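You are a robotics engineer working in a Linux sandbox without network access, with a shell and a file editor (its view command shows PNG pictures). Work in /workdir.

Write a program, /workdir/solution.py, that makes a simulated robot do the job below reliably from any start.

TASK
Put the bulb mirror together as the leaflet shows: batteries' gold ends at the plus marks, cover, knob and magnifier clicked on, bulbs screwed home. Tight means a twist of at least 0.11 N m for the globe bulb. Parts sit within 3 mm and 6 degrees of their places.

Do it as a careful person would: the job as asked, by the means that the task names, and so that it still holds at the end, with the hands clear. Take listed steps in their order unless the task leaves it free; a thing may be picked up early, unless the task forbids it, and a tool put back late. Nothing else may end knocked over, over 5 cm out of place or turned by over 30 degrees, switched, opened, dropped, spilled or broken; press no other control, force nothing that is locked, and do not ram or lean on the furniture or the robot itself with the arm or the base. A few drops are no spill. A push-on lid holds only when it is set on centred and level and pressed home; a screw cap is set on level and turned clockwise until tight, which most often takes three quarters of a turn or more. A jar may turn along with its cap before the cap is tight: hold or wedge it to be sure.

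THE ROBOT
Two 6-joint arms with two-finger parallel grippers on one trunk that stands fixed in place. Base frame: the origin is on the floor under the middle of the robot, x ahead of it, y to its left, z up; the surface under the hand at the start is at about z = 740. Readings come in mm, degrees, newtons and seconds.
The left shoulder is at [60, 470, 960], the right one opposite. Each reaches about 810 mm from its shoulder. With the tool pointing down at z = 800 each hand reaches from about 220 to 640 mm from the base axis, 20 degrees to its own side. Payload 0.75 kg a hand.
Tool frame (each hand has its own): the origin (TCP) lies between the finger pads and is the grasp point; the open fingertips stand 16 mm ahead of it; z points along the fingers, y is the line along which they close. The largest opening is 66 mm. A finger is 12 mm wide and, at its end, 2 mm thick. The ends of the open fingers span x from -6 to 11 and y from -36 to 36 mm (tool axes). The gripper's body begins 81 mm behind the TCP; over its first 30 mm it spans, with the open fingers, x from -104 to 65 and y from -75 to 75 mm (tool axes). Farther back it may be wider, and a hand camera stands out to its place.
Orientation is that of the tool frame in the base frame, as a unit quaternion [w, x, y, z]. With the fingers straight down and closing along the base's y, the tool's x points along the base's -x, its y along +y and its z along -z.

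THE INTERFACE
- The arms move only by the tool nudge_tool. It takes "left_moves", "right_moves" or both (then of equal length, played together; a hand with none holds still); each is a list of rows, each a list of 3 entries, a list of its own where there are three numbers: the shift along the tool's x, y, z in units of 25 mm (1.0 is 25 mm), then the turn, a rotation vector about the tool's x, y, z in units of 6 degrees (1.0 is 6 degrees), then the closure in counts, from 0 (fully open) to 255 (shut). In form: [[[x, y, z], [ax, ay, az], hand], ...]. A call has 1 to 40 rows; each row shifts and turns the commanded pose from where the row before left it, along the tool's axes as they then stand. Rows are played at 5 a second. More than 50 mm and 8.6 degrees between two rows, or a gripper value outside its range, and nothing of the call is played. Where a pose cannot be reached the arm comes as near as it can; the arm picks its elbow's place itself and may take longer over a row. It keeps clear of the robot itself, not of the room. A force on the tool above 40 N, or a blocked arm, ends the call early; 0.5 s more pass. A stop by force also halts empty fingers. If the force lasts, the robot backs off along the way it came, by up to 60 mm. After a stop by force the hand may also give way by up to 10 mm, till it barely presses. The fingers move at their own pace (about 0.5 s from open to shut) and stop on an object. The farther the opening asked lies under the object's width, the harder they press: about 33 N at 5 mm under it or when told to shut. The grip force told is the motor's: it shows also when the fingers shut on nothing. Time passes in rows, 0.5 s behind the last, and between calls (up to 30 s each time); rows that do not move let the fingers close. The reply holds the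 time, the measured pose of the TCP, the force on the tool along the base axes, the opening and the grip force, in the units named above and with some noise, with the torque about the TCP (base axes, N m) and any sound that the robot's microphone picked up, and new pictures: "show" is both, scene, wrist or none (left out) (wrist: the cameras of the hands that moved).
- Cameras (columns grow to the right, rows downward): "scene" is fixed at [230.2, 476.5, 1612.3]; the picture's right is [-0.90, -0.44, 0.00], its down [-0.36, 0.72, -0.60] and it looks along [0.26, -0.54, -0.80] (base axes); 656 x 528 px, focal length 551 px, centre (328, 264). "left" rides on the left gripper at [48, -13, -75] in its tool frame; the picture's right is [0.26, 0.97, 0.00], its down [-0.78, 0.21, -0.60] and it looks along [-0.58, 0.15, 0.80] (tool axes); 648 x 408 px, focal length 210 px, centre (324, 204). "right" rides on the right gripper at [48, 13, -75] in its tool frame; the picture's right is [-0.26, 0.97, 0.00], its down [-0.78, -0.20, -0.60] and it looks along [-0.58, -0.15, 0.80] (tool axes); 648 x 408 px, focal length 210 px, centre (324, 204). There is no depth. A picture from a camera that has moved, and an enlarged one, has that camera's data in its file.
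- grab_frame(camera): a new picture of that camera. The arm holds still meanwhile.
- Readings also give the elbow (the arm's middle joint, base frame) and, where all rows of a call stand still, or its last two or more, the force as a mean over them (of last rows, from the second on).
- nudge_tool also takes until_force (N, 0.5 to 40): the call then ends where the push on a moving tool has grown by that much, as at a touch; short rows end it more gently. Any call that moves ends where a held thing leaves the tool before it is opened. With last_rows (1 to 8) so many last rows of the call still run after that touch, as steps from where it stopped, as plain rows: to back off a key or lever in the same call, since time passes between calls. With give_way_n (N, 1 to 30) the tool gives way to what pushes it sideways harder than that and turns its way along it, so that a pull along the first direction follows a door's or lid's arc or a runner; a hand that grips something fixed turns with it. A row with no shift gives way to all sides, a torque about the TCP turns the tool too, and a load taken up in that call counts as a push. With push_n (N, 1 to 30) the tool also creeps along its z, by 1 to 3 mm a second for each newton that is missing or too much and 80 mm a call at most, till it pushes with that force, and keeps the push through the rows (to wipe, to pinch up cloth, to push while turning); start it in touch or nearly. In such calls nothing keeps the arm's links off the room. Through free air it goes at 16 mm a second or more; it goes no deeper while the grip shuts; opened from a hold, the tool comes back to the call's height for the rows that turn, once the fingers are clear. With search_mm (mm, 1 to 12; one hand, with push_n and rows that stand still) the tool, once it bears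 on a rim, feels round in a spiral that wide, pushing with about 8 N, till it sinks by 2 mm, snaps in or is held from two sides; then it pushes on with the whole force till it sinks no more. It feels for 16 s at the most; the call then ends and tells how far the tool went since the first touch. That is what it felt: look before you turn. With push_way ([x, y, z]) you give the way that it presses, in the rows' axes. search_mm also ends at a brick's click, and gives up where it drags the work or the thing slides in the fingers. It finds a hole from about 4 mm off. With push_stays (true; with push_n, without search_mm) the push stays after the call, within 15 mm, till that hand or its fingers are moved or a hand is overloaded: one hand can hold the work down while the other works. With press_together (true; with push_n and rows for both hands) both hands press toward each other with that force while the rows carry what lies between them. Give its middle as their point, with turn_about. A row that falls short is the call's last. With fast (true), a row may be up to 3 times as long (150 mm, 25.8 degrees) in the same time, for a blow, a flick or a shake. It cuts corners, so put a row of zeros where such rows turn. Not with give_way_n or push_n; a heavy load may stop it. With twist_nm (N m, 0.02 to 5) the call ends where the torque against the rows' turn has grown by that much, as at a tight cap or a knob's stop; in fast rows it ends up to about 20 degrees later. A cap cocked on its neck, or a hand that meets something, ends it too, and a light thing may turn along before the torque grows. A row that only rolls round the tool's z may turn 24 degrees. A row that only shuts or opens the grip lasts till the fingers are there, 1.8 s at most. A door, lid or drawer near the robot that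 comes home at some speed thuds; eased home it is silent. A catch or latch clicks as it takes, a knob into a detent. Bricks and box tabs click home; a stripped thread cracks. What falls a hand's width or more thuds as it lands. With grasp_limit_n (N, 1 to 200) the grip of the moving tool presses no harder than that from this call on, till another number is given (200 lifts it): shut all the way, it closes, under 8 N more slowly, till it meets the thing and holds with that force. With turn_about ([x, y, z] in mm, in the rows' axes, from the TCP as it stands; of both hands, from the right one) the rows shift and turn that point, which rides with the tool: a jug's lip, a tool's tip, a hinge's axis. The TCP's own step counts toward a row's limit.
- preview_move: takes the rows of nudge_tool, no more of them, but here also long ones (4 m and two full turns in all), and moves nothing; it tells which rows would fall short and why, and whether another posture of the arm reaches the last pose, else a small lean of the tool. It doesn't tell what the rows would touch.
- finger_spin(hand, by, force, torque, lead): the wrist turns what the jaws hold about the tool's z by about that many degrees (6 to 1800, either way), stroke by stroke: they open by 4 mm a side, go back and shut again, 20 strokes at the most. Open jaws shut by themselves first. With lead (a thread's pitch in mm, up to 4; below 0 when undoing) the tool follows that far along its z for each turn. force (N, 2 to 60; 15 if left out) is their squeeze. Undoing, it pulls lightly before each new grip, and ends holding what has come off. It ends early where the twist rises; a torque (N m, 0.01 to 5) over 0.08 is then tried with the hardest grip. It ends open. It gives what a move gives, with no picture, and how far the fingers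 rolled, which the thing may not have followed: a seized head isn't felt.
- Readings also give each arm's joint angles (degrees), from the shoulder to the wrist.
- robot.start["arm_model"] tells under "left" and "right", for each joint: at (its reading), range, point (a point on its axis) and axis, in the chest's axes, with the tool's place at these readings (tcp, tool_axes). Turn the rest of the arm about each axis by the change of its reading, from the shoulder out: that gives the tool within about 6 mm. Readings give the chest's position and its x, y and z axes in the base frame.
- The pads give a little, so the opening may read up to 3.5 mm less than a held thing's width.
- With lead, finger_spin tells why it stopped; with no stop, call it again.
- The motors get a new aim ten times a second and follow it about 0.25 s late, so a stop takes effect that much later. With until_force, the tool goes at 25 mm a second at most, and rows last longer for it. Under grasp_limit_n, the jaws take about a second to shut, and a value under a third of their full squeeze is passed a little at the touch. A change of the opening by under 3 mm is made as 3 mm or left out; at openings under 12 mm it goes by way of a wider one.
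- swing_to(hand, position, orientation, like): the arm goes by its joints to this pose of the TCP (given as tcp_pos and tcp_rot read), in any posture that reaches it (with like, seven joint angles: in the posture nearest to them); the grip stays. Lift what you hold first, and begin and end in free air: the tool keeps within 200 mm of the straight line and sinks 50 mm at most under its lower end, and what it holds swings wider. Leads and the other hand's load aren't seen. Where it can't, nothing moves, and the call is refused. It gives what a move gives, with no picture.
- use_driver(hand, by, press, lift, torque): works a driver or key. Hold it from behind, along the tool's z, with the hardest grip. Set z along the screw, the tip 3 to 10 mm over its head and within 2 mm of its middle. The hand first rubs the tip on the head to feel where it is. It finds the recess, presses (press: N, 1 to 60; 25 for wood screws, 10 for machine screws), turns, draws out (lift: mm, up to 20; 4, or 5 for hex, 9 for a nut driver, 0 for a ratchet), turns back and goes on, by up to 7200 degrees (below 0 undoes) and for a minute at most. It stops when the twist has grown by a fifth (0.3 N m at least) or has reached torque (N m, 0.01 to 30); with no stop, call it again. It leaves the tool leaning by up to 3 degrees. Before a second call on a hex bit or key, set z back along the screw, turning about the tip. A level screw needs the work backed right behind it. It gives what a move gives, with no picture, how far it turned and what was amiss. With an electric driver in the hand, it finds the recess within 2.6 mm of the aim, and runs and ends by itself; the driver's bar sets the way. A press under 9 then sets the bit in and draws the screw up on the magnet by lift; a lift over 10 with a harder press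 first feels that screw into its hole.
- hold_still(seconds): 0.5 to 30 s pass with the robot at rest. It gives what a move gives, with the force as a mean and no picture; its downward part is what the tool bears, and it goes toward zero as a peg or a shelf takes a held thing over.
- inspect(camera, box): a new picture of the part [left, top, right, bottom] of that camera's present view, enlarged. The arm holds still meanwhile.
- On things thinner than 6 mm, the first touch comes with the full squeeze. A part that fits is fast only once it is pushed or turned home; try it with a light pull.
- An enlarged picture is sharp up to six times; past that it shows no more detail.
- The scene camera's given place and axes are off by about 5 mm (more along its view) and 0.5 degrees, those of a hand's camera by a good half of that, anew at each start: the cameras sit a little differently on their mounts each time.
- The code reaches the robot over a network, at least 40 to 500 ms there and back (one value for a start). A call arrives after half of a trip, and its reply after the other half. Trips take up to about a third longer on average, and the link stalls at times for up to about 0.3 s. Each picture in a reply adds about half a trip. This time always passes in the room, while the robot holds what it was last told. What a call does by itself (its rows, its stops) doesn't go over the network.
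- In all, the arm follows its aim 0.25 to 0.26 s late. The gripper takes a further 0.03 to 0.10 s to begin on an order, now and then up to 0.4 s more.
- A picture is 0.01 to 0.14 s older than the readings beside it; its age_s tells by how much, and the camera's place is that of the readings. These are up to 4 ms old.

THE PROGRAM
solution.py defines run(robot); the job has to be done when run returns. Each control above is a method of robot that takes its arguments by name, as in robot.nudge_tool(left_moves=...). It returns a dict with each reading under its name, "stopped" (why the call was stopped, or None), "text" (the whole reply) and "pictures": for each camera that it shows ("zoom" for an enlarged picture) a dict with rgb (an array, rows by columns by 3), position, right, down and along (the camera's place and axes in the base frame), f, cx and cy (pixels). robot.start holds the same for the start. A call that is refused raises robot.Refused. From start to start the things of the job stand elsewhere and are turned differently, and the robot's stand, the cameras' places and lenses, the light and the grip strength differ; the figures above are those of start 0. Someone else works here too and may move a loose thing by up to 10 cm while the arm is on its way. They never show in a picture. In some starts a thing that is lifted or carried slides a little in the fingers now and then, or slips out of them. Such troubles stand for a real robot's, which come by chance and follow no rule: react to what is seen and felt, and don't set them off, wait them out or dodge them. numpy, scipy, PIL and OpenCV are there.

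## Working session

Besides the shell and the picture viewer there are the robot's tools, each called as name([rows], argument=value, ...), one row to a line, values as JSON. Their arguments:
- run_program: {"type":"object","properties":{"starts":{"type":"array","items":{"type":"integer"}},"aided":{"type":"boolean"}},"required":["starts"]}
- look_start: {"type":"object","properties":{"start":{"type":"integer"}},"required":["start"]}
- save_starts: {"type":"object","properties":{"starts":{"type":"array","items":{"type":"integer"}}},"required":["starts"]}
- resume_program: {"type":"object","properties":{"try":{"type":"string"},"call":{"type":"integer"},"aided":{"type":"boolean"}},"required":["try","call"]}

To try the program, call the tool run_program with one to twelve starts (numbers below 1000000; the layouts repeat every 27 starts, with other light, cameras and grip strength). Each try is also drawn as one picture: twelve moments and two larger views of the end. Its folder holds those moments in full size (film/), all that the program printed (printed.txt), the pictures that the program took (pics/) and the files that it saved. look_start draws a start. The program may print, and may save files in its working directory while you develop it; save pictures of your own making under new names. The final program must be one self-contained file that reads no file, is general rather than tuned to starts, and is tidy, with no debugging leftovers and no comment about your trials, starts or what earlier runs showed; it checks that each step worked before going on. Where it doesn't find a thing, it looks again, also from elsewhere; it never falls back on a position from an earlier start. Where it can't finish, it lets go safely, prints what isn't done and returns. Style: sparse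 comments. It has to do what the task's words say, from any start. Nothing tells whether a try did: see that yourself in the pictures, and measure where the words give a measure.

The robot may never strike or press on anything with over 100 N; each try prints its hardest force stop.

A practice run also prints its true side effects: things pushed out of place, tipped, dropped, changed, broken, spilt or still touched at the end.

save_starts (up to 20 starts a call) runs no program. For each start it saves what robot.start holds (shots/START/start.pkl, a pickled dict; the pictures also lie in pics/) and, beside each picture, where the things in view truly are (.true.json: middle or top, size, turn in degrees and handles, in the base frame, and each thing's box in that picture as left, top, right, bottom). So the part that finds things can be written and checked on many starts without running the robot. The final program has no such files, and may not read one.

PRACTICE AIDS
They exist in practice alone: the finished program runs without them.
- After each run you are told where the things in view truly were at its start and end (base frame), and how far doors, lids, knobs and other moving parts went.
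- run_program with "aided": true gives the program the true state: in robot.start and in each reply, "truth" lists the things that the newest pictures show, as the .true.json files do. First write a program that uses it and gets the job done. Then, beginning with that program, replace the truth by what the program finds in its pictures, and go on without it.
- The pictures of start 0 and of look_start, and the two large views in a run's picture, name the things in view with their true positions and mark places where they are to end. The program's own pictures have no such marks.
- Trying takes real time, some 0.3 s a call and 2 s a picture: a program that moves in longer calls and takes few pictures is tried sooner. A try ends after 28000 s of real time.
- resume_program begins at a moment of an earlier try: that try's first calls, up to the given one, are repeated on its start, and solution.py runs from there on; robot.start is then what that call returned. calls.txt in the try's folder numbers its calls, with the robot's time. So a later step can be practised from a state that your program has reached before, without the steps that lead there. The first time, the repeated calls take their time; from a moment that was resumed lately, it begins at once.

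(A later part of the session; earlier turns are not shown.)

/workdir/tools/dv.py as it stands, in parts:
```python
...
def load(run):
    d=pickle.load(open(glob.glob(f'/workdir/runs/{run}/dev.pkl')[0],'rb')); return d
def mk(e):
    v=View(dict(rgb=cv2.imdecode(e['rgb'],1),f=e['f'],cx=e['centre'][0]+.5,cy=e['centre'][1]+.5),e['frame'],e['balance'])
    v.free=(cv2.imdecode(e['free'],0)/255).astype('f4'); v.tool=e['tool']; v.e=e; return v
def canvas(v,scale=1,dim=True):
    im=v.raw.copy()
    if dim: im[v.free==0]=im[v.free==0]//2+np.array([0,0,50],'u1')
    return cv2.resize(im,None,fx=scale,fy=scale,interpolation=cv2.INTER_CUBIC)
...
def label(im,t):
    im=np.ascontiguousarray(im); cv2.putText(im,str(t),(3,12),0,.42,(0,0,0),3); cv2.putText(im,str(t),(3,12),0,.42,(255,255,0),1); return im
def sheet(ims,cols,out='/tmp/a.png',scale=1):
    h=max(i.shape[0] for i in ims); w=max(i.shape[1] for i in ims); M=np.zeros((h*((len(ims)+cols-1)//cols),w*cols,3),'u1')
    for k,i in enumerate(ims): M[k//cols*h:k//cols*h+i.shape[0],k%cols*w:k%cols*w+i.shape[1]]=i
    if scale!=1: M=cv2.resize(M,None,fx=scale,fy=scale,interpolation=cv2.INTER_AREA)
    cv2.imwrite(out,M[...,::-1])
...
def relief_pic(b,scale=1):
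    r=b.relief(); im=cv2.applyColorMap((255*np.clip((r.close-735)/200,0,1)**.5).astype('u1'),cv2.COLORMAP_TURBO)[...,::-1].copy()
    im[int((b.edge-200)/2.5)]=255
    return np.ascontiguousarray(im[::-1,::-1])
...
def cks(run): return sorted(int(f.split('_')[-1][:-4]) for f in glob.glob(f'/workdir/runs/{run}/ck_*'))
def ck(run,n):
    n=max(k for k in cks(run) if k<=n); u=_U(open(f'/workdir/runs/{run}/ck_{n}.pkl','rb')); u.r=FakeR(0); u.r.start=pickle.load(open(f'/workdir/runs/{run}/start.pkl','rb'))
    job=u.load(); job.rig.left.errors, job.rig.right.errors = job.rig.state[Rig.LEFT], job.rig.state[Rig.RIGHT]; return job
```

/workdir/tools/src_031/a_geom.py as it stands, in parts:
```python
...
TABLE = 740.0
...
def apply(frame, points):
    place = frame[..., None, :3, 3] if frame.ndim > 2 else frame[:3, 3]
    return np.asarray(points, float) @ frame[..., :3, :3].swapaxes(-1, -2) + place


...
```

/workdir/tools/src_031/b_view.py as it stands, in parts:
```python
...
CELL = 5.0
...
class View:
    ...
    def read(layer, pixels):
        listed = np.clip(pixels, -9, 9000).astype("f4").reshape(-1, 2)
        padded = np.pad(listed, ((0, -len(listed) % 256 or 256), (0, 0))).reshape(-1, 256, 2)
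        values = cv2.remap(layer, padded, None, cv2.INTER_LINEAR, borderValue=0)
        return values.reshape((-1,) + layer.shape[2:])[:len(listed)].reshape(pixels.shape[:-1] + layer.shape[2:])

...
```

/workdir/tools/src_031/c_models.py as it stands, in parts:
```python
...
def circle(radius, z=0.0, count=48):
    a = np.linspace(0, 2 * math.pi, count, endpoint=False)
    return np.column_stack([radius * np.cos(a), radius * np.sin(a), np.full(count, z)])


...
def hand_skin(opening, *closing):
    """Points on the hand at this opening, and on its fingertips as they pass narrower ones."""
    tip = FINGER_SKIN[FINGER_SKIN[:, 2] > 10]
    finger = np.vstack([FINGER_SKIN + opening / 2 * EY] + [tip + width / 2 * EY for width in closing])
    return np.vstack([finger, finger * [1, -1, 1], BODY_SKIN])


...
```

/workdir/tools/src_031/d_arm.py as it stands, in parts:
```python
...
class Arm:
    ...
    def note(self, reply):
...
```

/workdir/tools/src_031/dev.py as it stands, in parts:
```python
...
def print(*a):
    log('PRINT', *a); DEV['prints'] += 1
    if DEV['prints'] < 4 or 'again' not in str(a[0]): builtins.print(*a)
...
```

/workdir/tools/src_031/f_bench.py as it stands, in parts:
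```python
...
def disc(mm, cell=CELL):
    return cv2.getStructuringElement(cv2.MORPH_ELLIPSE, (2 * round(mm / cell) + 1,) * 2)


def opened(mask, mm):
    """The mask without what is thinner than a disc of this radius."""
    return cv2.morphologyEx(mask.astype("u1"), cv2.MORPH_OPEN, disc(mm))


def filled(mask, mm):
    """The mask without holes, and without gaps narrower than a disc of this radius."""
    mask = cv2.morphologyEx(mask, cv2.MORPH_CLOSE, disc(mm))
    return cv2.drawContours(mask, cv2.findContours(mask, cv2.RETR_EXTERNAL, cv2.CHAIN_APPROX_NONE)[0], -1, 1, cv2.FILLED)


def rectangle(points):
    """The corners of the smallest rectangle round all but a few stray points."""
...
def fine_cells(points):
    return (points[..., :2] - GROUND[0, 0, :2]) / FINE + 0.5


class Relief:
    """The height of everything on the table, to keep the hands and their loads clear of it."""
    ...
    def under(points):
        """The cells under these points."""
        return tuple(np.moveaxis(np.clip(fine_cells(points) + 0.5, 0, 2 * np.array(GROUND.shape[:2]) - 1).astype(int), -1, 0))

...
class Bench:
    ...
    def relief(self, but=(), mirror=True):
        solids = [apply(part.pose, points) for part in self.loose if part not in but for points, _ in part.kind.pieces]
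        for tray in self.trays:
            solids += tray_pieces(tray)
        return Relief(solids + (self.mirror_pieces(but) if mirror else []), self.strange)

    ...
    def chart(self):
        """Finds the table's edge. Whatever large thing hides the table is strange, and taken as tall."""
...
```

```bash
cd /workdir && cat src/g_plan.py src/f_bench.py
```

```text
# ---------------------------------------------------------------- planning

DOWN = np.diag([-1.0, 1, -1])
FINGERTIP = np.array([2.9, 0, 16.7])
LOOSE_FIT = 9.0  # a bulb stands this much higher before it is screwed in
HOPELESS = 99.0


def holds(kind, leans, flip=0):
    """The part's poses in the tool's frame, with the tool leaning about its closing line."""
    leans = np.asarray(leans, float)
    places = np.tile(kind.contact, leans.shape + (1,))
    if kind is not BULB:
        tip = FINGERTIP[2] - kind.contact[2] - 4 * abs(np.sin(np.radians(leans)))
        places[..., 2] = FINGERTIP[2] - tip / np.cos(np.radians(leans))
    return pose((about(EZ, flip) @ DOWN @ about(EY, leans)).swapaxes(-1, -2), places)


ROUND = pose(about(EZ, np.arange(0, 360, 10)))
# The poses of a part that look alike, and the ways to hold it.
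TWINS = {BATTERY: pose(about(EX, [0, -8, 8, -16, 16])), COVER: ROUND[::18], KNOB: ROUND, MAGNIFIER: ROUND, BULB: ROUND}
HOLDS = {BATTERY: np.vstack([holds(BATTERY, range(-40, 41, 5), flip) for flip in (0, 180)]),
         COVER: holds(COVER, range(-44, 45, 4)), KNOB: holds(KNOB, range(-44, 13, 4)),
         MAGNIFIER: holds(MAGNIFIER, range(-44, 13, 4)),
         BULB: np.vstack([holds(BULB, range(-124, 125, 8 if skew else 4)) @ pose(about(EX, skew))
                          for skew in (0, -18, 18, -36, 36, -50, 50)])}


def gape(kind):
    return min(kind.width + 17, OPENING)


def leanings(bearings, tilts):
    """Ways down that lean toward each of these bearings by each of these angles."""
    return (about(EZ, bearings)[:, None] @ about(EY, -tilts) @ -EZ).reshape(-1, 3)


def effort(arm, frames, relief, hand):
    """How awkward each tool pose is: stretched, leaning or close to things."""
    q = arm.joints_for(frames)
    room = np.minimum(leeway(q), leeway(arm.joints_for(shift(0, 0, 40) @ frames)) + 4)
    tilt = angle(frames[..., :3, 2], -EZ)
    cost = 2 * ramp(room, 12, 0) ** 2 + 2.5 * ramp(q[..., 2], 120, 163) ** 2 + (tilt / 45) ** 2 + (q[..., 5] / 300) ** 2
    usable = room > 0
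    cost = np.where(usable, cost, HOPELESS)
    if usable.any():
        close, near, wide = relief.depths(frames[usable], hand, relief.close, relief.near, relief.wide)
        cost[usable] += 8 * ramp(close, -1, 5) + 1.5 * ramp(near, -2, 4) + 0.7 * ramp(wide, -2, 8) + HOPELESS * (close > 6)
    return cost


def best_grasps(arm, kind, frame, ways, relief, opening, shunned=(), most_bank=0.5):
    """For each way of holding a part at this pose, the least effort and its tool pose."""
    frames = frame @ TWINS[kind][:, None] @ inv(ways)
    bank = abs(frames[..., 2, 1])
    usable = (bank < most_bank) & (frames[..., 2, 2] < -0.4)
    cost = np.full(bank.shape, HOPELESS)
    if usable.any():
        hand = hand_skin(opening, (opening + kind.width) / 2, kind.width + 2)
        cost[usable] = effort(arm, frames[usable], relief, hand) + (bank[usable] / 0.3) ** 2
    cost += 5 * ramp(abs(ways[:, 1, 2]), 0.62, 0.76)  # a finger comes close to a bulb's neck
    for grasp in shunned:
        cost += 2 * ramp(np.einsum("...ij,ij", frames[..., :3, :3], grasp[:3, :3]), 2.5, 3)
    twin, each = cost.argmin(0), np.arange(len(ways))
    return cost[twin, each], frames[twin, each]


def slide(places, pins, pulls, steps=16):
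    """The mirror's way, as x, y and turn, when it is pulled by a pin at these offsets from its middle."""
    way = [places]
    for _ in range(steps):
        turn = np.degrees(np.cross(pins, pulls / steps)[:, 2] / (127 ** 2 + (pins ** 2).sum(1)))
        turned = np.einsum("nij,nj->ni", about(EZ, turn), pins)
        way.append(way[-1] + pulls / steps + pins - turned + np.outer(turn, EZ))
        pins = turned
    return np.stack(way, 1)


def mirror_poses(places):
    return pose(about(EZ, places[..., 2]), places * [1, 1, 0] + MIRROR_TOP * EZ)


class Planner:
    def __init__(self, bench):
        self.bench, self.rig = bench, bench.rig

    def entry(self, seat):
        return shift(0, 0, LOOSE_FIT * (seat.kind is BULB)) @ self.rig.mirror @ seat.pose

    def fitting(self, arm, seat, ways, relief):
        cost, frames = best_grasps(arm, seat.kind, self.entry(seat), ways, relief, seat.kind.width + 10)
        if seat.kind is BULB:  # the camera has to see the cap, and the socket from above
            cost = cost + 20 * ramp(-ways[:, 0, 2], 0.42, 0.25) + 4 * ramp(-ways[:, 2, 2], 0.72, 0.45)
        return cost, frames

    def free_spots(self, kind, relief, count=80):
        """Poses in which a part could be laid on the bare table."""
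        places = CHANCE.uniform([self.bench.edge, -640, TABLE], [620, 500, TABLE], (20000, 3))
        turns = about(EZ, CHANCE.uniform(0, 360, len(places))) @ about(EY, (LYING + 3) * (kind is BULB))
        spots = pose(turns, places + kind.rest * EZ)
        points = apply(spots, kind.hull[::len(kind.hull) // 36])
        room = self.clearance(relief)[Relief.under(points)].min(1)
        safe = (room > 12) & (points[..., 0].min(1) > self.bench.edge + (40 if kind is BULB else 12))
        stretch = self.stretch(places)
        odds = safe * ramp(room, 8, 30) * (np.exp(-np.maximum(stretch.max(0) - 560, 0) / 45) + 0.01 * ramp(stretch.min(0), 560, 450))
        return CHANCE.choice(spots, count, p=odds / odds.sum())

    @staticmethod
    def clearance(relief):
        return FINE * cv2.distanceTransform((relief.close < TABLE + 2).astype("u1"), cv2.DIST_L2, 5)

    def stretch(self, points):
        return np.array([norm((points - arm.shoulder)[..., :2], axis=-1) for arm in self.rig.arms])

    def nearer_arm(self, place):
        return self.rig.arms[self.stretch(place).argmin()]

    def relays(self, seat, relief):
        """Spots on the table, the effort of reaching each with either arm and each hold, and the effort from there on."""
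        kind, spots = seat.kind, self.free_spots(seat.kind, relief)
        reach = {arm: np.array([best_grasps(arm, kind, spot, HOLDS[kind], relief, gape(kind), most_bank=0.2)[0] for spot in spots])
                 for arm in self.rig.arms}
        onward = np.min([(reach[arm] + self.fitting(arm, seat, HOLDS[kind], relief)[0]).min(1) for arm in reach], axis=0)
        return spots, reach, onward + 1.5

    def pickup(self, seat, parts, arms, relay_above=6):
        """The least effort for filling this seat, with its arm, part and grasp. The part may have to be laid down on its way."""
        kind, relief = seat.kind, self.bench.relief(but=[part for part in parts if self.bench.on_mirror(part.place)])
        onward = {arm: self.fitting(arm, seat, HOLDS[kind], relief)[0] for arm in arms}
        later = [self.entry(other)[:3, 3] for step in self.bench.steps if seat not in step
                 for other in step if other.kind is kind and not other.filled]
        grasps = []
        for part in parts:
            around = self.bench.relief(but=[part])
            for arm in arms:
                cost, frames = best_grasps(arm, kind, upright(part), HOLDS[kind], around, gape(kind), part.failed_grasps)
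                cost -= 6 * self.bench.on_mirror(part.place)  # it is in the way there
                if later:  # better left for the other row
                    cost += 3 * ramp(norm(part.place - self.entry(seat)[:3, 3]) - norm(part.place - np.mean(later, axis=0)), -100, 200)
                grasps.append((part, arm, cost, frames))
        if min((cost + onward[arm]).min() for _, arm, cost, _ in grasps) > relay_above:
            _, reach, rest = self.relays(seat, relief)
            onward = {arm: np.minimum(onward[arm], (reach[arm] + rest[:, None]).min(0)) for arm in arms}
        part, arm, cost, frames = min(grasps, key=lambda entry: (entry[2] + onward[entry[1]]).min())
        cost = cost + onward[arm]
        return cost.min(), arm, part, frames[cost.argmin()]

    def over_rims(self, part, grasp):
        """The grasp, made a little shallower on a bulb where the closing fingertips would catch on something low."""
        relief, points = self.bench.relief(but=[part]), hand_skin(gape(part.kind), part.kind.width + 8, part.kind.width)
        depth = relief.depths(grasp[None], points[points[:, 2] > 10], relief.near)[0][0]
        return shift(0, 0, np.clip(depth + 2, 0, 3.5) * (part.kind is BULB)) @ grasp

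    def stroke(self, part):
        """The arm, and the tool's first and last pose, for rolling a bulb that is hard to grip toward a better place."""
        relief, arm = self.bench.relief(but=[part]), self.nearer_arm(part.place)

        def grip_cost(frame):
            return best_grasps(arm, BULB, frame, HOLDS[BULB], relief, gape(BULB), part.failed_grasps)[0].min()

        present, best, choice = grip_cost(part.pose), HOPELESS, None
        lean = angle(part.pose[:3, 2], EZ)
        if lean < 30 or present < (7.5 if lean < LYING + 8 else 25):  # one with its cap on a rim may roll anywhere
            return None
        ways = leanings(heading(part.place - arm.shoulder) + np.arange(-45, 46, 6), np.arange(0, 66, 4))
        turns = np.vstack([arm.pointing(part.place, ways, roll)[:, :3, :3] for roll in range(-160, 161, 12)])
        apex = apply(part.pose, -62 * EZ)
        for degrees in (-35, 35):
            after = pose(about(EZ, degrees), apex) @ shift(-apex) @ part.pose
            later = grip_cost(after)
            if later > present - 2 or relief.depths(after[None], BULB.hull[::7], relief.close)[0][0] > 8:
                continue
            for run_up, height in ((19, 10), (14, 13), (11, 15), (8, 16)):
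                tips = part.place + np.outer([-run_up, run_up + 3], unit(after[:3, 3] - part.place)) + np.outer([height, 16], EZ)
                frames = pose(turns[:, None], tips) @ shift(-FINGERTIP)
                cost = effort(arm, frames, relief, hand_skin(0)).max(1) + later + (19 - run_up) / 3
                if cost.min() < best:
                    best, choice = cost.min(), (arm, frames[cost.argmin()])
        return choice

    def laying(self, arm, seat=None):
        """Where to lay the held part down: the effort, with all that follows till it is seated, and the tool pose."""
        kind, relief = arm.load.kind, self.bench.relief()
        spots, _, rest = self.relays(seat, relief) if seat else (self.free_spots(kind, relief), None, 0)
        costs, frames = zip(*[best_grasps(arm, kind, spot, arm.load.pose[None], relief, gape(kind)) for spot in spots])
        costs = np.ravel(costs) + np.minimum(rest, 50)
        return costs.min(), frames[costs.argmin()][0]

    def screwing(self, seat):
        """The arm and the way of the tool's z for turning a bulb, or None."""
        centre, relief, choices = self.entry(seat)[:3, 3] - 4 * EZ, self.bench.relief(but=[seat]), []
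        for arm in self.rig.arms:
            ways = leanings(heading(centre - arm.shoulder) + np.array([0, -25, 25]), np.arange(0, 29, 2))
            frames = np.stack([arm.pointing(centre, ways, roll) for roll in range(-120, 121, 30)]) @ shift(0, 0, -8)
            cost = effort(arm, frames, relief, hand_skin(46)).max(0) + (angle(ways, -EZ) / 14) ** 2
            choices.append((cost.min(), arm, ways[cost.argmin()]))
        cost, arm, way = min(choices, key=lambda choice: choice[0])
        return (arm, way) if cost < HOPELESS else None

    def discomfort(self, places, step):
        """How far the open seats would be from the shoulders with the mirror at these places."""
        frames, total = mirror_poses(places), 0
        for seat in self.bench.seats:
            if not seat.done:
                points = apply(frames, seat.pose[None, :3, 3])[:, 0]
                cost = (np.maximum(self.stretch(points) - (565 if seat.kind is BULB else 530), 0) / 65) ** 2
                parts = np.array([part.place for part in self.bench.loose if part.kind is seat.kind])
                if seat.kind is not BULB and len(parts):
                    cost += 2.2 * ramp(self.stretch(parts), 600, 700).mean(1)[:, None]
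                cost = cost.min(0)
                total += (1.0 if seat in step else 0.45) * (cost + 4 * np.maximum(cost - 1.7, 0))
        return total

    def lane(self):
        """How far each place is from what the mirror must not touch."""
        return self.clearance(self.bench.relief(but=self.bench.loose, mirror=False))

    def pulls(self, place, count, clearance):
        """Random pulls at the free sockets that the arms can make. The mirror brushes nothing but loose parts."""
        sockets = np.array([seat.pose[:3, 3] + BULB_TIP for seat in self.bench.seats if seat.kind is BULB and not seat.filled])
        mirror = mirror_poses(place)
        pins = apply(mirror, CHANCE.choice(sockets, count)) + KNOB.rest * EZ
        sides = (self.stretch(pins) + CHANCE.normal(0, 40, (2, count))).argmin(0)
        outward = (pins - np.array([arm.shoulder for arm in self.rig.arms])[sides]) * [1, 1, 0]
        leans = np.degrees(np.arcsin(ramp(norm(outward, axis=1) + CHANCE.uniform(0, 35, count), 555, 755)))
        spins = heading(outward) + CHANCE.uniform(-1, 1, count) * np.where(leans > 10, 30, 80)
        grasps = pose(about(EZ, spins), pins) @ inv(holds(KNOB, -np.minimum(leans, 52)))
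        pulls = about(EZ, spins + CHANCE.uniform(-22, 22, count)) @ EY * CHANCE.uniform(-230, 230, (count, 1))
        ways = slide(np.tile(place, (count, 1)), (pins - mirror[:3, 3]) * [1, 1, 0], pulls)
        frames = mirror_poses(ways)
        tools = frames @ (inv(mirror) @ grasps)[:, None]
        room = np.array([leeway(arm.joints_for(tools[:, ::4])).min(1) for arm in self.rig.arms])[sides, np.arange(count)]
        rims = apply(frames, BODY_EDGE[0][::3])
        gaps, overhang = clearance[Relief.under(rims)].min(2), self.bench.edge - rims[..., 0].min(2)
        good = (room > 3) & (gaps >= np.clip(gaps[:, :1] - 2, 0, 12)).all(1)
        good &= abs((unit(pulls) * tools[:, -1, :3, 1]).sum(1)) > 0.92  # a socket slips out of a sideways pull
        good &= (overhang <= np.maximum(overhang[:, :1], 45)).all(1) & (ways[..., 0] >= min(place[0], self.bench.edge + 105)).all(1)
        cost = 0.9 + norm(pulls, axis=1) / 600 + (leans / 60) ** 2 + 0.4 * ramp(overhang[:, -1], 10, 55) + 0.5 * ramp(gaps[:, -1], 20, 5)
        for part in self.bench.loose:
            marks = apply(part.pose, part.kind.hull[::len(part.kind.hull) // 12])
            apart = (abs(apply(inv(frames[good, ::2]), marks)[..., :2]) - [150, 118]).max(-1).min(-1)
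            shove = np.minimum(apart[:, 0], 10) - apart.min(1)
            cost[good] += ramp(apart[:, -1], 40, 5) + np.maximum(shove / 10, 0) ** 2
            good[good] = shove < 22
        return sides[good], tools[good], ways[good, -1], cost[good]

    def first_pulls(self, step):
        """Pulls that can be made now, best first, as (cost, cost with the discomfort after it, (arm, tool poses, end))."""
        relief, table = self.bench.relief(), self.bench.relief(mirror=False)
        sides, tools, ends, costs = self.pulls(self.rig.state[Rig.MIRROR], 3000, self.lane())
        if not len(ends):
            return []
        points = hand_skin(gape(KNOB))
        clear = (relief.depths(tools[:, 0], points, relief.near)[0] < 0) & (table.depths(tools[:, ::4], points, table.wide)[0] < -8).all(1)
        totals = costs + self.discomfort(ends, step)
        return [(costs[n], totals[n], (self.rig.arms[sides[n]], tools[n], ends[n])) for n in np.argsort(totals) if clear[n]]

    def pull_into_reach(self, step):
        """The first of up to two pulls that bring the seats well into reach, if that is worth it."""
        best, choice = self.discomfort(self.rig.state[None, Rig.MIRROR], step)[0], None
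        if best < 1.5 or not self.bench.wanted(BULB):
            return None
        ranked, clearance = self.first_pulls(step), self.lane()
        for cost, total, pull in ranked[:15] + ranked[15::max(1, len(ranked) // 25)]:
            _, _, further, more = self.pulls(pull[2], 300, clearance)
            total = min([total, *(cost + more + self.discomfort(further, step))]) + 0.03 * (total - ranked[0][1])
            if total < best:
                best, choice = total, pull
        return choice

    def pull_aside(self, step, seat, parts, present):
        """A pull after which this seat is clearly easier to fill than it is now."""
        ranked, place = self.first_pulls(step), self.rig.state[Rig.MIRROR].copy()
        best, choice = min(present, 40) - 3, None
        for cost, total, pull in ranked[:len(ranked) // 2:max(1, len(ranked) // 24)]:
            self.rig.state[Rig.MIRROR] = pull[2]
            total = self.pickup(seat, parts, self.rig.arms, 9)[0] + 0.7 * cost + 0.3 * total
            if total < best:
                best, choice = total, pull
        self.rig.state[Rig.MIRROR] = place
        return choice

    def lookout(self, arm):
        """The pose from which the hand's camera would show most of what is not yet well seen, and that gain."""
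        view, count = self.rig.blank_view(arm), 150
        places = CHANCE.uniform([300, -100, 940], [500, 480, 1040], (count, 3)) * [1, arm.sign, 1]
        frames = arm.pointing(places, unit(CHANCE.normal(0, 0.15, (count, 3)) - EZ), CHANCE.uniform(-120, 120, count))
        frames = frames[leeway(arm.joints_for(frames)) > 3]
        cells, known = GROUND[::4, ::4], self.bench.sharpness[::4, ::4]
        weight = np.where(WORKPLACE[::4, ::4], 1, 0.3) * (self.stretch(cells).min(0) < 800) * (cells[..., 0] > 280)
        gains = []
        for frame in frames:
            view.frame = frame @ arm.mount
            gains.append((weight * np.maximum(np.minimum(Bench.sharpness_in(view, cells), 0.45) - known, 0)).sum() / 0.45 / weight.sum())
        return max(gains), frames[np.argmax(gains)]


def upright(part):
    return part.pose if part.kind is BULB else pose(swing(part.pose[:3, 2], EZ) @ part.pose[:3, :3], part.place)


# ---------------------------------------------------------------- what lies where

FINE = CELL / 2


def disc(mm, cell=CELL):
    return cv2.getStructuringElement(cv2.MORPH_ELLIPSE, (2 * round(mm / cell) + 1,) * 2)


def opened(mask, mm):
    """The mask without what is thinner than a disc of this radius."""
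    return cv2.morphologyEx(mask.astype("u1"), cv2.MORPH_OPEN, disc(mm))


def filled(mask, mm):
    """The mask without holes, and without gaps narrower than a disc of this radius."""
    mask = cv2.morphologyEx(mask, cv2.MORPH_CLOSE, disc(mm))
    return cv2.drawContours(mask, cv2.findContours(mask, cv2.RETR_EXTERNAL, cv2.CHAIN_APPROX_NONE)[0], -1, 1, cv2.FILLED)


def rectangle(points):
    """The corners of the smallest rectangle round all but a few stray points."""
    turns = about(EZ, np.arange(90))
    spans = np.percentile(points @ turns, [1, 99], axis=1)
    best = np.diff(spans, axis=0)[0, :, :2].prod(1).argmin()
    x, y, _ = spans[:, best].T + [-1, 1]
    return (box(x, y, (0,))[[0, 1, 3, 2]] @ turns[best].T)[:, :2].astype("f4")


def fine_cells(points):
    return (points[..., :2] - GROUND[0, 0, :2]) / FINE + 0.5


class Relief:
    """The height of everything on the table, to keep the hands and their loads clear of it."""

    def __init__(self, solids, strange):
        slices = []
        for points in solids:
            levels = np.linspace(points[:, 2].min(), points[:, 2].max(), 7)
            slices += [(top, points[points[:, 2] >= low]) for low, top in zip(levels, levels[1:])]
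        heights = np.full(2 * np.array(strange.shape), TABLE, "f4")
        for top, points in sorted(slices, key=lambda entry: entry[0]):
            cv2.fillConvexPoly(heights, cv2.convexHull((16 * fine_cells(points)[:, ::-1]).astype("i4")), top, shift=4)
        self.close = np.maximum(heights, np.kron(strange, np.ones((2, 2), "f4")))
        self.close[-1], self.close[:, [0, -1]] = 2000, 2000
        self.near, self.wide = (cv2.dilate(self.close, disc(mm, FINE)) for mm in (5, 14))

    @staticmethod
    def under(points):
        """The cells under these points."""
        return tuple(np.moveaxis(np.clip(fine_cells(points) + 0.5, 0, 2 * np.array(GROUND.shape[:2]) - 1).astype(int), -1, 0))

    def depths(self, frames, points, *maps):
        """How far the lowest of these points would be under each map's surface, at each pose."""
        placed = apply(frames.astype("f4"), points)
        cells = self.under(placed)
        return [(heights[cells] - placed[..., 2]).max(-1) for heights in maps]


class Part:
    def __init__(self, kind, frame, blur=1.0):
        self.kind, self.pose, self.blur = kind, frame, blur
        self.failed_grasps = []

    @property
    def place(self):
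        return self.pose[:3, 3]


class Seat:
    """Where a part belongs, in the mirror's frame."""

    def __init__(self, name, kind, place):
        self.name, self.kind, self.pose = name, kind, shift(place)
        self.filled = self.clicked = self.done = False
        self.arm, self.tool, self.presses, self.misses = None, None, 0, 0


def leaflet_steps():
    def bulbs(side, sockets):
        return [Seat(f"{side} bulb {n + 1}", BULB, socket - BULB_TIP) for n, socket in enumerate(sockets)]

    return [[Seat(f"battery {n + 1}", BATTERY, bay + 10 * EZ) for n, bay in enumerate(BAYS)],
            [Seat("cover", COVER, np.mean(BAYS, axis=0) + COVER.rest * EZ)],
            [Seat("knob", KNOB, KNOB_PEG + (KNOB.rest + 0.5) * EZ)],
            [Seat("magnifier", MAGNIFIER, MAGNIFIER_PEG + (MAGNIFIER.rest + 1) * EZ)],
            bulbs("left", LEFT_SOCKETS), bulbs("right", RIGHT_SOCKETS)]


def tray_pieces(corners):
    """The floor and the rim of a tray with these corners and, if all of it was seen, its row of rings."""
    outer = np.column_stack([corners, np.full(4, TABLE + 12.5)])
    inner = outer + 5 * unit(outer.mean(0) - outer)
    pieces = [outer - 7.5 * EZ] + [np.vstack([outer[[k - 1, k]], inner[[k - 1, k]]]) for k in range(4)]
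    short, long = sorted(np.diff(outer[:3], axis=0), key=norm)
    if abs(norm(short) - 210) < 18 and abs(norm(long) - 260) < 18:
        middle = outer.mean(0) + 45 * unit(long) * np.sign(long[0])
        pieces += [middle + mm * unit(short) + circle(13, 6.5) for mm in (-65, 0, 65)]
    return pieces


class Bench:
    """What the pictures have shown of the table and the things on it."""

    def __init__(self, rig):
        self.rig, self.steps, self.loose, self.charted = rig, leaflet_steps(), [], False
        self.seats = sum(self.steps, [])
        self.bare, self.teal, self.sharpness = np.zeros((3,) + GROUND.shape[:2], "f4")
        self.trays, self.edge, self.strange = [], GROUND[0, 0, 0], np.full(GROUND.shape[:2], TABLE + 92, "f4")

    def wanted(self, kind):
        return sum(seat.kind is kind and not seat.filled for seat in self.seats)

    def fitted_pieces(self, but=()):
        return [apply(self.rig.mirror @ seat.pose, points) for seat in self.seats
                if seat.filled and seat not in but for points, _ in seat.kind.pieces]

    def mirror_pieces(self, but=()):
        return [apply(self.rig.mirror, points) for points in MIRROR_PIECES] + self.fitted_pieces(but)

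    def on_mirror(self, points, margin=0):
        return (abs(apply(inv(self.rig.mirror), points)[..., :2]) < np.add([150, 118], margin)).all(-1)

    def floor_under(self, place):
        if self.on_mirror(place):
            return MIRROR_TOP
        return TABLE + 5 * any(cv2.pointPolygonTest(tray, tuple(place[:2]), False) > 0 for tray in self.trays)

    def relief(self, but=(), mirror=True):
        solids = [apply(part.pose, points) for part in self.loose if part not in but for points, _ in part.kind.pieces]
        for tray in self.trays:
            solids += tray_pieces(tray)
        return Relief(solids + (self.mirror_pieces(but) if mirror else []), self.strange)

    @staticmethod
    def sharpness_in(view, points):
        """Pixels to the mm with which a view shows the ground at these points."""
        rays = view.eye - points
        far = norm(rays, axis=-1)
        return view.sees(points) * min(view.f, 300) / far * (rays[..., 2] / far) ** 1.5

    def map_ground(self, view):
        """Notes where the table and the trays show."""
        pixels = view.project(GROUND + 3 * EZ)
        sharpness = self.sharpness_in(view, GROUND + 3 * EZ)
        weight = sharpness ** 2 * (sharpness > 0.1)
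        bare, teal = (view.read(view.layer(colour), pixels) for colour in ("ground", "tray"))
        self.bare = np.maximum(self.bare, np.maximum(bare * (weight > 0), self.on_mirror(GROUND, 10)))
        self.teal += weight * (2 * teal - bare)
        self.sharpness = np.maximum(self.sharpness, sharpness)
        count, labels = cv2.connectedComponents(filled(opened(self.teal > 0.01, 5), 10))
        self.trays = [rectangle(GROUND[labels == n]) for n in range(1, count) if (labels == n).sum() * CELL ** 2 > 12000]

    def chart(self):
        """Finds the table's edge. Whatever large thing hides the table is strange, and taken as tall."""
        for part in self.loose:
            self.bare[norm((GROUND - part.place)[..., :2], axis=-1) < part.kind.width / 2 + 4] = 1
        covered = 1 - opened(self.bare > 0.6, 5)
        large = opened(covered, 40)
        if not self.charted:
            table = opened(1 - large, 45)
            self.edge = np.percentile(GROUND[table.argmax(0), 0, 0][table.any(0) & (abs(GROUND[0, :, 1]) < 450)], 30)
        strange = cv2.dilate(large * (GROUND[..., 0] > self.edge + 25).astype("u1"), disc(25)) * covered
        strange = filled(opened(strange, 15), 35)
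        inward = CELL * cv2.distanceTransform(strange, cv2.DIST_L2, 3)
        self.strange = cv2.dilate((strange * (TABLE + 92 + 2.6 * np.maximum(inward - 45, 0))).astype("f4"), disc(10))
        self.charted = True

    @staticmethod
    def is_gone(part, view):
        return agreement(view, [(0.6 * part.kind.hull, view.layer("ground"), 1)], part.pose) > 0.5

    def observe(self, view, on_mirror=False):
        """Brings the map and the list of loose parts up to date from a view."""
        background = view.layer("ground")
        view.hide_all(self.fitted_pieces() if on_mirror else self.mirror_pieces())
        if on_mirror:
            background = 1 - np.maximum.reduce([view.layer(colour) for colour in ("navy", "gold", "cream", "amber", "salmon")])
        else:
            self.map_ground(view)
        self.loose = [part for part in self.loose if not self.is_gone(part, view)]
        earlier = list(self.loose)
        for kind, frame, score in spot(view, [kind for kind in KINDS if self.wanted(kind)], self.floor_under, background):
            new = Part(kind, frame, 1 / (view.scale(frame[:3, 3]) * unit(view.eye - frame[:3, 3])[2] * score ** 2))
            old = min(earlier, key=lambda part: norm(part.place - new.place), default=None)
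            apart = norm((old.place - new.place)[:2]) if old else np.inf
            if apart > 16 + 3 * max(new.blur, old.blur if old else 0):
                self.loose.append(new)
                continue
            earlier.remove(old)
            if new.blur < 1.3 * old.blur or (apart > 6 * new.blur and old.kind is kind):
                old.kind, old.pose, old.blur = kind, frame, new.blur
        self.loose.sort(key=lambda part: part.blur)
        self.loose = [part for n, part in enumerate(self.loose)
                      if sum(other.kind is part.kind for other in self.loose[:n]) <= self.wanted(part.kind)]
        if self.charted:
            self.chart()
```

```bash
cd /workdir && grep -h "text:" runs/0{26,30,31}_start*/log.txt | sed 's/^\[[0-9 ]*\] *text: //; s/[0-9.]\+/N/g; s/left\|right/X/g' | cut -c1-150 | sort | uniq -c | sort -rn | head -30; grep -l "out of reach" runs/0{26,30,31}_start*/log.txt
```

```text
    405 nudge_tool stopped in row N (X hand): the torque grew by the amount asked
    175 nudge_tool heard: snap
     10 nudge_tool stopped in row N (X hand): the held thing X the tool
      2 nudge_tool stopped in row N (X hand): the force on the tool passed its limit at N N (the readings are from after the stop)
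      1 nudge_tool heard: thud, thud, thud
      1 nudge_tool heard: snap | stopped in row N (X hand): the force on the tool passed its limit at N N (the readings are from after the stop)
      1 nudge_tool X hand out of reach, approached as far as the arm can: row N (row N: the arm would meet the robot's body; short by N mm and N degrees)
runs/030_start17/log.txt
runs/030_start21/log.txt
```

```bash
cd /workdir && grep -H -B3 -A3 "out of reach" runs/030_start21/log.txt | cut -c1-220; grep -H "thud\|passed its limit" runs/0{26,30,31}_start*/log.txt | cut -c1-120; python3 - <<'E'
exec(open('/workdir/tools/dv.py').read())
import pickle
d=load('030_start21')
for n,name,k,r in d['rec']:
    if 750<=n<=753: print(n,name,r['right_tcp_pos'],r['right_elbow'],r.get('right_joint angles'), r['text'].split('\n')[-1][:200] if 'reach' in r['text'] else '')
# largest inward swivel used w/o trouble
big=[]
for run in ('030','031'):
  for dd in sorted(glob.glob(f'/workdir/runs/{run}_start*')):
    D=pickle.load(open(dd+'/dev.pkl','rb'))
    for side,sg in (('left',1),('right',-1)):
        E=np.array([[*r[side+'_elbow'],*r[side+'_tcp_pos']] for n,name,k,r in D['rec'] if side+'_elbow' in r])
        sw=np.degrees(np.arctan2(-sg*(E[:,1]-sg*470),E[:,0]-60)); far=np.hypot(E[:,1]-sg*470,E[:,0]-60)>60
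        i=np.argmax(sw*far); big.append((round(sw[i]),dd[-7:],side,E[i].round().tolist()))
for b in sorted(big)[-8:]: print(b)
E
```

```text
runs/030_start21/log.txt-[747 1356] lower x3 z 768.8 elbow 124 tilt 35 off [-0.5 0.5 0.1] F [-2.8 4.9 0.9] w 36.2
runs/030_start21/log.txt-[749 1359] FETCH right bulb 3
runs/030_start21/log.txt-[749 1359] pickup right bulb 3 cost 1.6 right [366.4 32.5 758.9] tilt 43 q [73. 69. 126. -51. 59. -69.]
runs/030_start21/log.txt:[752 1372] text: nudge_tool right hand out of reach, approached as far as the arm can: row 30 (row 30: the arm would meet the robot's body; short by 5.0 mm and 0.0 degrees)
runs/030_start21/log.txt-[752 1372] loose bu(375,4)
runs/030_start21/log.txt-[752 1372] PRINT the bulb has been moved; trying again
runs/030_start21/log.txt-[752 1372] FETCH right bulb 3
runs/026_start11/log.txt:[568 915] text: nudge_tool heard: thud, thud, thud
runs/026_start15/log.txt:[146 280] text: nudge_tool heard: snap | stopped in row 2 (left hand): the force on the tool pa
runs/026_start15/log.txt:[205 345] text: nudge_tool stopped in row 2 (left hand): the force on the tool passed its limit
runs/030_start23/log.txt:[126 247] text: nudge_tool stopped in row 2 (left hand): the force on the tool passed its limit
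750 nudge_tool [195.2, -331.1, 934.0] [6.1, -524.0, 1255.9] [45.1, -25.8, 0.0, 139.8, 0.7, 67.0, 4.0] 
751 nudge_tool [195.3, -331.0, 934.0] [6.1, -524.0, 1255.9] [45.1, -25.7, 0.0, 139.8, 0.7, 67.0, 4.0] 
752 nudge_tool [308.2, 32.0, 835.6] [115.9, -216.1, 1121.0] [77.6, 47.0, 0.0, 70.7, -48.0, 65.3, -71.4] chest axes: [[1.0, 0.0, 0.0], [0.0, 1.0, 0.0], [0.0, 0.0, 1.0]]
753 nudge_tool [308.2, 32.2, 835.6] [115.9, -216.1, 1121.0] [77.6, 47.0, 0.0, 70.7, -48.1, 65.3, -71.4] 
(78, 'start23', 'right', [92.0, -314.0, 1221.0, 271.0, -166.0, 872.0])
(78, 'start58', 'right', [94.0, -305.0, 1215.0, 253.0, -211.0, 868.0])
(79, 'start23', 'left', [94.0, 298.0, 1211.0, 281.0, 54.0, 878.0])
(85, 'start26', 'left', [83.0, 224.0, 1140.0, 267.0, -17.0, 876.0])
(169, 'start58', 'left', [1.0, 459.0, 1260.0, 279.0, 513.0, 943.0])
(170, 'start24', 'right', [-18.0, -456.0, 1255.0, 278.0, -510.0, 1024.0])
(171, 'start36', 'right', [-19.0, -458.0, 1255.0, 279.0, -512.0, 1023.0])
(172, 'start28', 'right', [-21.0, -458.0, 1255.0, 287.0, -510.0, 1023.0])
```

```bash
cd /workdir && awk -F'[][ ]' '$2>=335 && $2<=385' runs/031_start28/log.txt | grep -v " mirror [lr]" | cut -c1-150; echo; awk -F'[][ ]' '$2>=715 && $2<=765' runs/031_start47/log.txt | grep -v " mirror [lr]" | cut -c1-150;  echo; awk -F'[][ ]' '$2>=672 && $2<=700' runs/031_start38/log.txt | grep -v " mirror [lr]" | cut -c1-150
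```

```text
[337 562] text: nudge_tool stopped in row 20 (right hand): the torque grew by the amount asked
[337 562] rolled 270 of 275 twist -0.17 g 8.9 tilt 17
[341 565] fit bulb share 0.88 hits 115 change [0. -0.1 0. -1.8 -4.7 0.3] true-est [3.3 5.2 0.4] tilt 0/0
[344 571] text: nudge_tool stopped in row 7 (right hand): the torque grew by the amount asked
[344 571] rolled 19 of 36 twist -0.09 g 18.5 tilt 18
[352 584] fit bulb share 0.98 hits 109 change [-0.2 0. 0. 0.3 0.6 -4.6] true-est [3.6 5.2 0.6] tilt 0/0
[352 584] FETCH left bulb 2
[352 584] pickup left bulb 2 cost 2.0 left [562.8 53.6 759.2] tilt 37 q [-33. 69. 129. -36. 35. -103.]
[355 596] loose bu(563,52) bu(481,-427) bu(638,-627) bu(619,213) bu(764,309)
[356 596] fit bulb share 0.81 hits 140 change [0.2 -0.6 0. -0.1 -0.2 0. ] true-est [3.4 5.8 1.6] tilt 73/69
[356 596] pickup left bulb 2 cost 3.3 left [563.1 51.9 757.6] tilt 39 q [-47. 71. 132. 43. 40. 113.]
[361 615] settle x1 z 763.8 elbow 132 tilt 39 off [-4.1 -5.8 17. ] F [-1.8 1.9 1.6] w 52.0
[362 617] PRINT the left hand missed its grip; trying again
[362 617] FETCH left bulb 2
[362 617] pickup left bulb 2 cost 4.0 right [480.6 -427. 763.2] tilt 33 q [4. 65. 123. 4. 88. 8.]
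[365 631] loose bu(563,52) bu(481,-427) bu(638,-627) bu(619,213) bu(764,309)
[366 631] fit bulb share 0.74 hits 122 change [-0. 0.1 0. 0.1 -0. -0.1] true-est [6.5 4.2 0.8] tilt 73/70
[366 631] pickup left bulb 2 cost 3.9 right [481.2 -426.5 763.2] tilt 34 q [4. 65. 125. 4. 89. 8.]
[373 641] settle x4 z 770.0 elbow 125 tilt 34 off [0.9 -0.4 0.4] F [-4.6 -0.2 2.3] w 51.3
[376 644] fit bulb held share 0.72 hits 103 change [-0.1 0.2 1.8 0.3 -0.4 -0.6] true-est [7. 5.1 0.2] tilt 72/70
[376 644] cap score 1.88 change [0. -1.9 -0. ] true-est [6.5 4.8 -0.4] tilt 72/71
[376 644] INSERT right left bulb 2
[378 648] fit bulb held share 0.50 hits 73 change [-0.1 -1.8 -1.6 0.3 -0.2 -0.4] true-est [2.3 4.2 -0.5] tilt 2/1
[378 648] cap score 1.53 change [-0.1 0. -0. ] true-est [2.7 4.2 -0.8] tilt 2/1
[383 654] settle x4 z 787.0 elbow 117 tilt 38 off [-1.4 -0.6 -1.7] F [0.6 -0.5 1.9] w 35.4

[720 1378] settle x4 z 784.6 elbow 103 tilt 28 off [1. 0.1 0.8] F [0.1 0.1 2.7] w 0.0
[723 1381] lower x3 z 774.6 elbow 103 tilt 28 off [1.2 0.3 1.7] F [1.1 0.5 2.5] w 0.0
[725 1386] SEARCH_ROUND left 
[727 1395] loose bu(599,386)
[727 1395] FETCH right bulb 3
[727 1395] pickup right bulb 3 cost 19.2 left [599.2 385.5 758.4] tilt 29 q [-9. 51. 96. -8. 16. -28.]
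[729 1421] loose bu(600,386)
[730 1421] fit bulb share 0.57 hits 98 change [-1.9 -2.4 0. -0.3 0.2 0. ] true-est [3. -6. 0.8] tilt 72/67
[730 1421] pickup right bulb 3 cost 12.7 left [600. 385.5 758.6] tilt 29 q [-7. 51. 95. -24. 17. 158.]
[734 1436] settle x1 z 770.2 elbow 96 tilt 29 off [17.3 -0.4 57.9] F [-13.7 1.6 29.5] w 53.2
[735 1438] PRINT the left hand missed its grip; trying again
[735 1438] FETCH right bulb 3
[735 1438] pickup right bulb 3 cost 14.7 left [600. 385.5 758.6] tilt 33 q [-5. 51. 95. -45. 19. 7.]
[737 1465] loose bu(600,385)
[738 1465] fit bulb share 0.73 hits 124 change [-0.3 -0.9 -0. 0. -0. -0.1] true-est [3.5 -5.5 0.1] tilt 72/68
[738 1465] pickup right bulb 3 cost 12.9 left [599.8 385.1 759.1] tilt 49 q [2. 54. 89. -96. 31. -81.]
[745 1482] settle x4 z 767.5 elbow 89 tilt 49 off [-0.4 -0.5 -0.4] F [-4.5 0.5 3.2] w 51.8
[748 1486] fit bulb held share 0.98 hits 94 change [2.9 3. 0.8 0.5 -0.3 -0.9] true-est [4.3 -4.6 0.3] tilt 71/71
[748 1486] cap score 1.07 change [3.8 1.4 1. ] true-est [4.5 -4.6 0.2] tilt 71/70
[748 1486] INSERT left right bulb 3
[748 1486] LAY_DOWN left 
[752 1498] lower x3 z 766.7 elbow 101 tilt 53 off [0.7 -1. 0. ] F [-3.7 3.1 2.9] w 35.9
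[754 1501] FETCH right bulb 3
[754 1501] pickup right bulb 3 cost 2.3 left [438.4 338.2 758.1] tilt 31 q [-29. 58. 108. 19. 77. 25.]
[756 1510] loose bu(451,352)
[757 1510] fit bulb share 0.84 hits 142 change [-0.5 -1.1 -0. -0.1 -0.1 0.2] true-est [4.2 -3.7 0.7] tilt 72/69
[757 1510] pickup right bulb 3 cost 2.1 left [450.9 351.7 758.5] tilt 25 q [-22. 57. 109. 10. 75. 17.]
[764 1521] settle x4 z 766.5 elbow 109 tilt 25 off [-0.8 0.3 -0.2] F [-1.4 0.7 1.6] w 51.8

[672 1158] fit bulb share 0.78 hits 116 change [-0.1 -0. 0.1 1.3 -2.6 0.2] true-est [1.4 -1.6 0.3] tilt 0/0
[675 1164] rolled 35 of 36 twist 0.08 g 19.2 tilt 22
[678 1168] fit bulb share 0.89 hits 105 change [0.1 0. 0. -1.6 -0.4 -0.5] true-est [2. -1.2 0.7] tilt 0/0
[681 1176] rolled 274 of 275 twist 0.09 g 7.1 tilt 22
[684 1181] fit bulb share 0.96 hits 111 change [0. -0. 0. -0. 0.2 0.1] true-est [2. -1.4 -0.2] tilt 0/0
[687 1186] PRINT right bulb 1 could not be gripped; trying again
[688 1187] SCREW_HOME right bulb 1 right 
[691 1192] fit bulb share 0.89 hits 113 change [-0.5 -1.5 -0.1 -0.2 -0.6 0.5] true-est [1.5 -1.5 0.5] tilt 0/2
[695 1200] fit bulb share 0.97 hits 109 change [0. -0. 0. -0.2 -0.7 -0.2] true-est [1.9 -1.5 0.7] tilt 0/0
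[699 1209] rolled 274 of 275 twist 0.07 g 8.5 tilt 22
```

```bash
cd /workdir && cat > /tmp/t.py <<'E'
exec(open('/workdir/tools/dv.py').read())
run='031_start47'; d=load(run)
for n,name,k,r in d['rec']:
    if 728<=n<=735: print(n,name,r['left_tcp_pos'],r['left_wrist_force'],r['left_joint angles'])
job=ck(run,735); b=job.bench; arm=job.rig.left
im=cv2.resize(relief_pic(b),None,fx=1,fy=1)
r=[r for n,name,k,r in d['rec'] if n==734][0]; arm.note(r)
P=apply(arm.frame,hand_skin(52)); rel=b.relief(); dep=rel.close[Relief.under(P)]-P[:,2]
print('deepest',P[dep.argmax()],dep.max(),apply(inv(arm.frame),P[dep.argmax()]))
tub=[t for v in d['views'] for t in v['truth'] if 'tub' in t['name']]; print(tub[:1])
H,W=im.shape[:2]; S=3
im=cv2.resize(im,None,fx=S,fy=S,interpolation=cv2.INTER_NEAREST)
def px(p):
    c=fine_cells(np.array(p,float)); return (int((W-1-c[1]+.5)*S),int((H-1-c[0]+.5)*S))
for p in P:
    if p[2]<900: cv2.circle(im,px(p),2,(255,255,255) if p[2]<835 else (255,0,255),-1)
if tub:
    c=np.array(tub[0]['centre']); cv2.rectangle(im,px(c+[-123,-160,0]),px(c+[123,160,0]),(0,0,0),1)
x,y=px([600,385,0]); a=im[max(y-250,0):y+200,max(x-250,0):x+200]
V=[e for e in d['views'] if 727<=e['n']<=733]; print([(e['n'],e['tag']) for e in V])
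import PIL.Image
sheet([a,canvas(mk(V[1]),1,False)],2)
E
python3 /tmp/t.py
```

```text
728 nudge_tool [622.7, 338.4, 888.7] [-2.5, 0.7, 0.2] [12.6, 44.5, 0.0, 54.3, 1.6, 72.9, 66.4]
729 nudge_tool [569.1, 386.6, 841.5] [2.5, 0.4, 1.1] [8.5, 25.9, 0.0, 103.0, 5.5, 21.9, 30.1]Traceback (most recent call last):
  File "/tmp/t.py", line 4, in <module>
    if 728<=n<=735: print(n,name,r['left_tcp_pos'],r['left_wrist_force'],r['left_joint angles'])
                                 ~^^^^^^^^^^^^^^^^
KeyError: 'left_tcp_pos'
```

```bash
cd /workdir && sed -i "s/if 728<=n<=735:/if 728<=n<=735 and 'left_tcp_pos' in r:/" /tmp/t.py && python3 /tmp/t.py
```

```text
728 nudge_tool [622.7, 338.4, 888.7] [-2.5, 0.7, 0.2] [12.6, 44.5, 0.0, 54.3, 1.6, 72.9, 66.4]
729 nudge_tool [569.1, 386.6, 841.5] [2.5, 0.4, 1.1] [8.5, 25.9, 0.0, 103.0, 5.5, 21.9, 30.1]
731 nudge_tool [568.3, 387.4, 840.1] [2.2, -1.4, 0.6] [8.5, 25.9, 0.0, 103.3, 5.4, 21.5, 30.1]
732 nudge_tool [610.0, 375.5, 829.3] [-6.6, 2.2, 22.3] [7.5, 32.7, 0.0, 95.6, 19.3, 19.1, -153.0]
733 nudge_tool [612.5, 375.2, 828.5] [-10.9, 1.2, 28.1] [7.5, 33.0, 0.0, 95.6, 21.0, 17.9, -154.6]
734 nudge_tool [614.1, 375.1, 828.2] [-13.7, 1.6, 29.5] [7.5, 33.1, 0.0, 95.6, 21.4, 17.4, -155.1]
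735 nudge_tool [612.1, 376.3, 860.7] [-1.0, -0.7, -3.3] [7.5, 29.3, 0.0, 94.8, 16.5, 22.2, -150.0]
deepest [607.65 404.68 801.16] 30.83783938412921 [  2.95 -28.8   16.7 ]
[{'name': 'wash tub', 'centre': [740.0, 520.0, 785.0], 'size': [320.0, 250.0, 90.0], 'yaw': -90.0, 'tilt': 0, 'foot_top_z': [740.0, 830.0]}]
[(727, 'observe'), (729, 'observe'), (730, 'part')]
```

View /tmp/a.png

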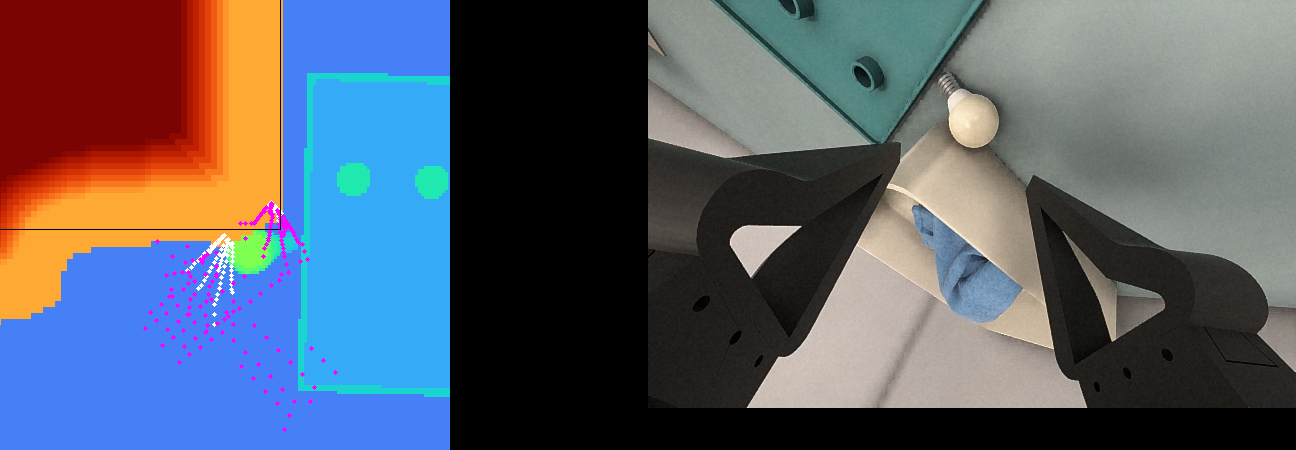

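```bash
cd /workdir && python3 - <<'E'
import re
p='src/f_bench.py'; s=open(p).read()
s=s.replace('''        strange = filled(opened(strange, 15), 35)
        inward = CELL * cv2.distanceTransform(strange, cv2.DIST_L2, 3)
        self.strange = cv2.dilate((strange * (TABLE + 92 + 2.6 * np.maximum(inward - 45, 0))).astype("f4"), disc(10))
''','''        strange = filled(cv2.morphologyEx(strange, cv2.MORPH_OPEN, np.ones_like(disc(12))), 35)
        inward = CELL * cv2.distanceTransform(strange, cv2.DIST_L2, 3)
        heights = strange * (TABLE + 92 + 2.6 * np.maximum(inward - 45, 0))
        self.strange = cv2.dilate(heights.astype("f4"), np.ones_like(disc(10)))
''')
open(p,'w').write(s)
E
cat > /tmp/t.py <<'E'
exec(open('/workdir/tools/dv.py').read())
ims=[]
for run in ('031_start47','031_start28','031_start43','031_start58','031_start45','030_start20'):
    n=cks(run)[-4]; job=ck(run,n if run!='031_start47' else 727); b=job.bench
    tub=np.array([740 if b.edge>320 else 690,520,0.])
    for new in (0,1):
        if new: b.chart()
        im=relief_pic(b); H,W=im.shape[:2]; S=2
        im=cv2.resize(im,None,fx=S,fy=S,interpolation=cv2.INTER_NEAREST)
        def px(p):
            c=fine_cells(np.array(p,float)); return (int((W-1-c[1]+.5)*S),int((H-1-c[0]+.5)*S))
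        cv2.rectangle(im,px(tub+[-125,-160,0]),px(tub+[125,160,0]),(0,0,0),1)
        x,y=px(tub+[-125,-160,0]); ims.append(label(im[y-170:y+50,x-150:x+70].copy(),run[-7:]+' new'*new))
sheet(ims,6)
E
python3 /tmp/t.py && awk 'length>120' src/[a-h]_*.py | wc -l; awk 'length>135' src/[a-h]_*.py | wc -l
```

```text
50
4
```

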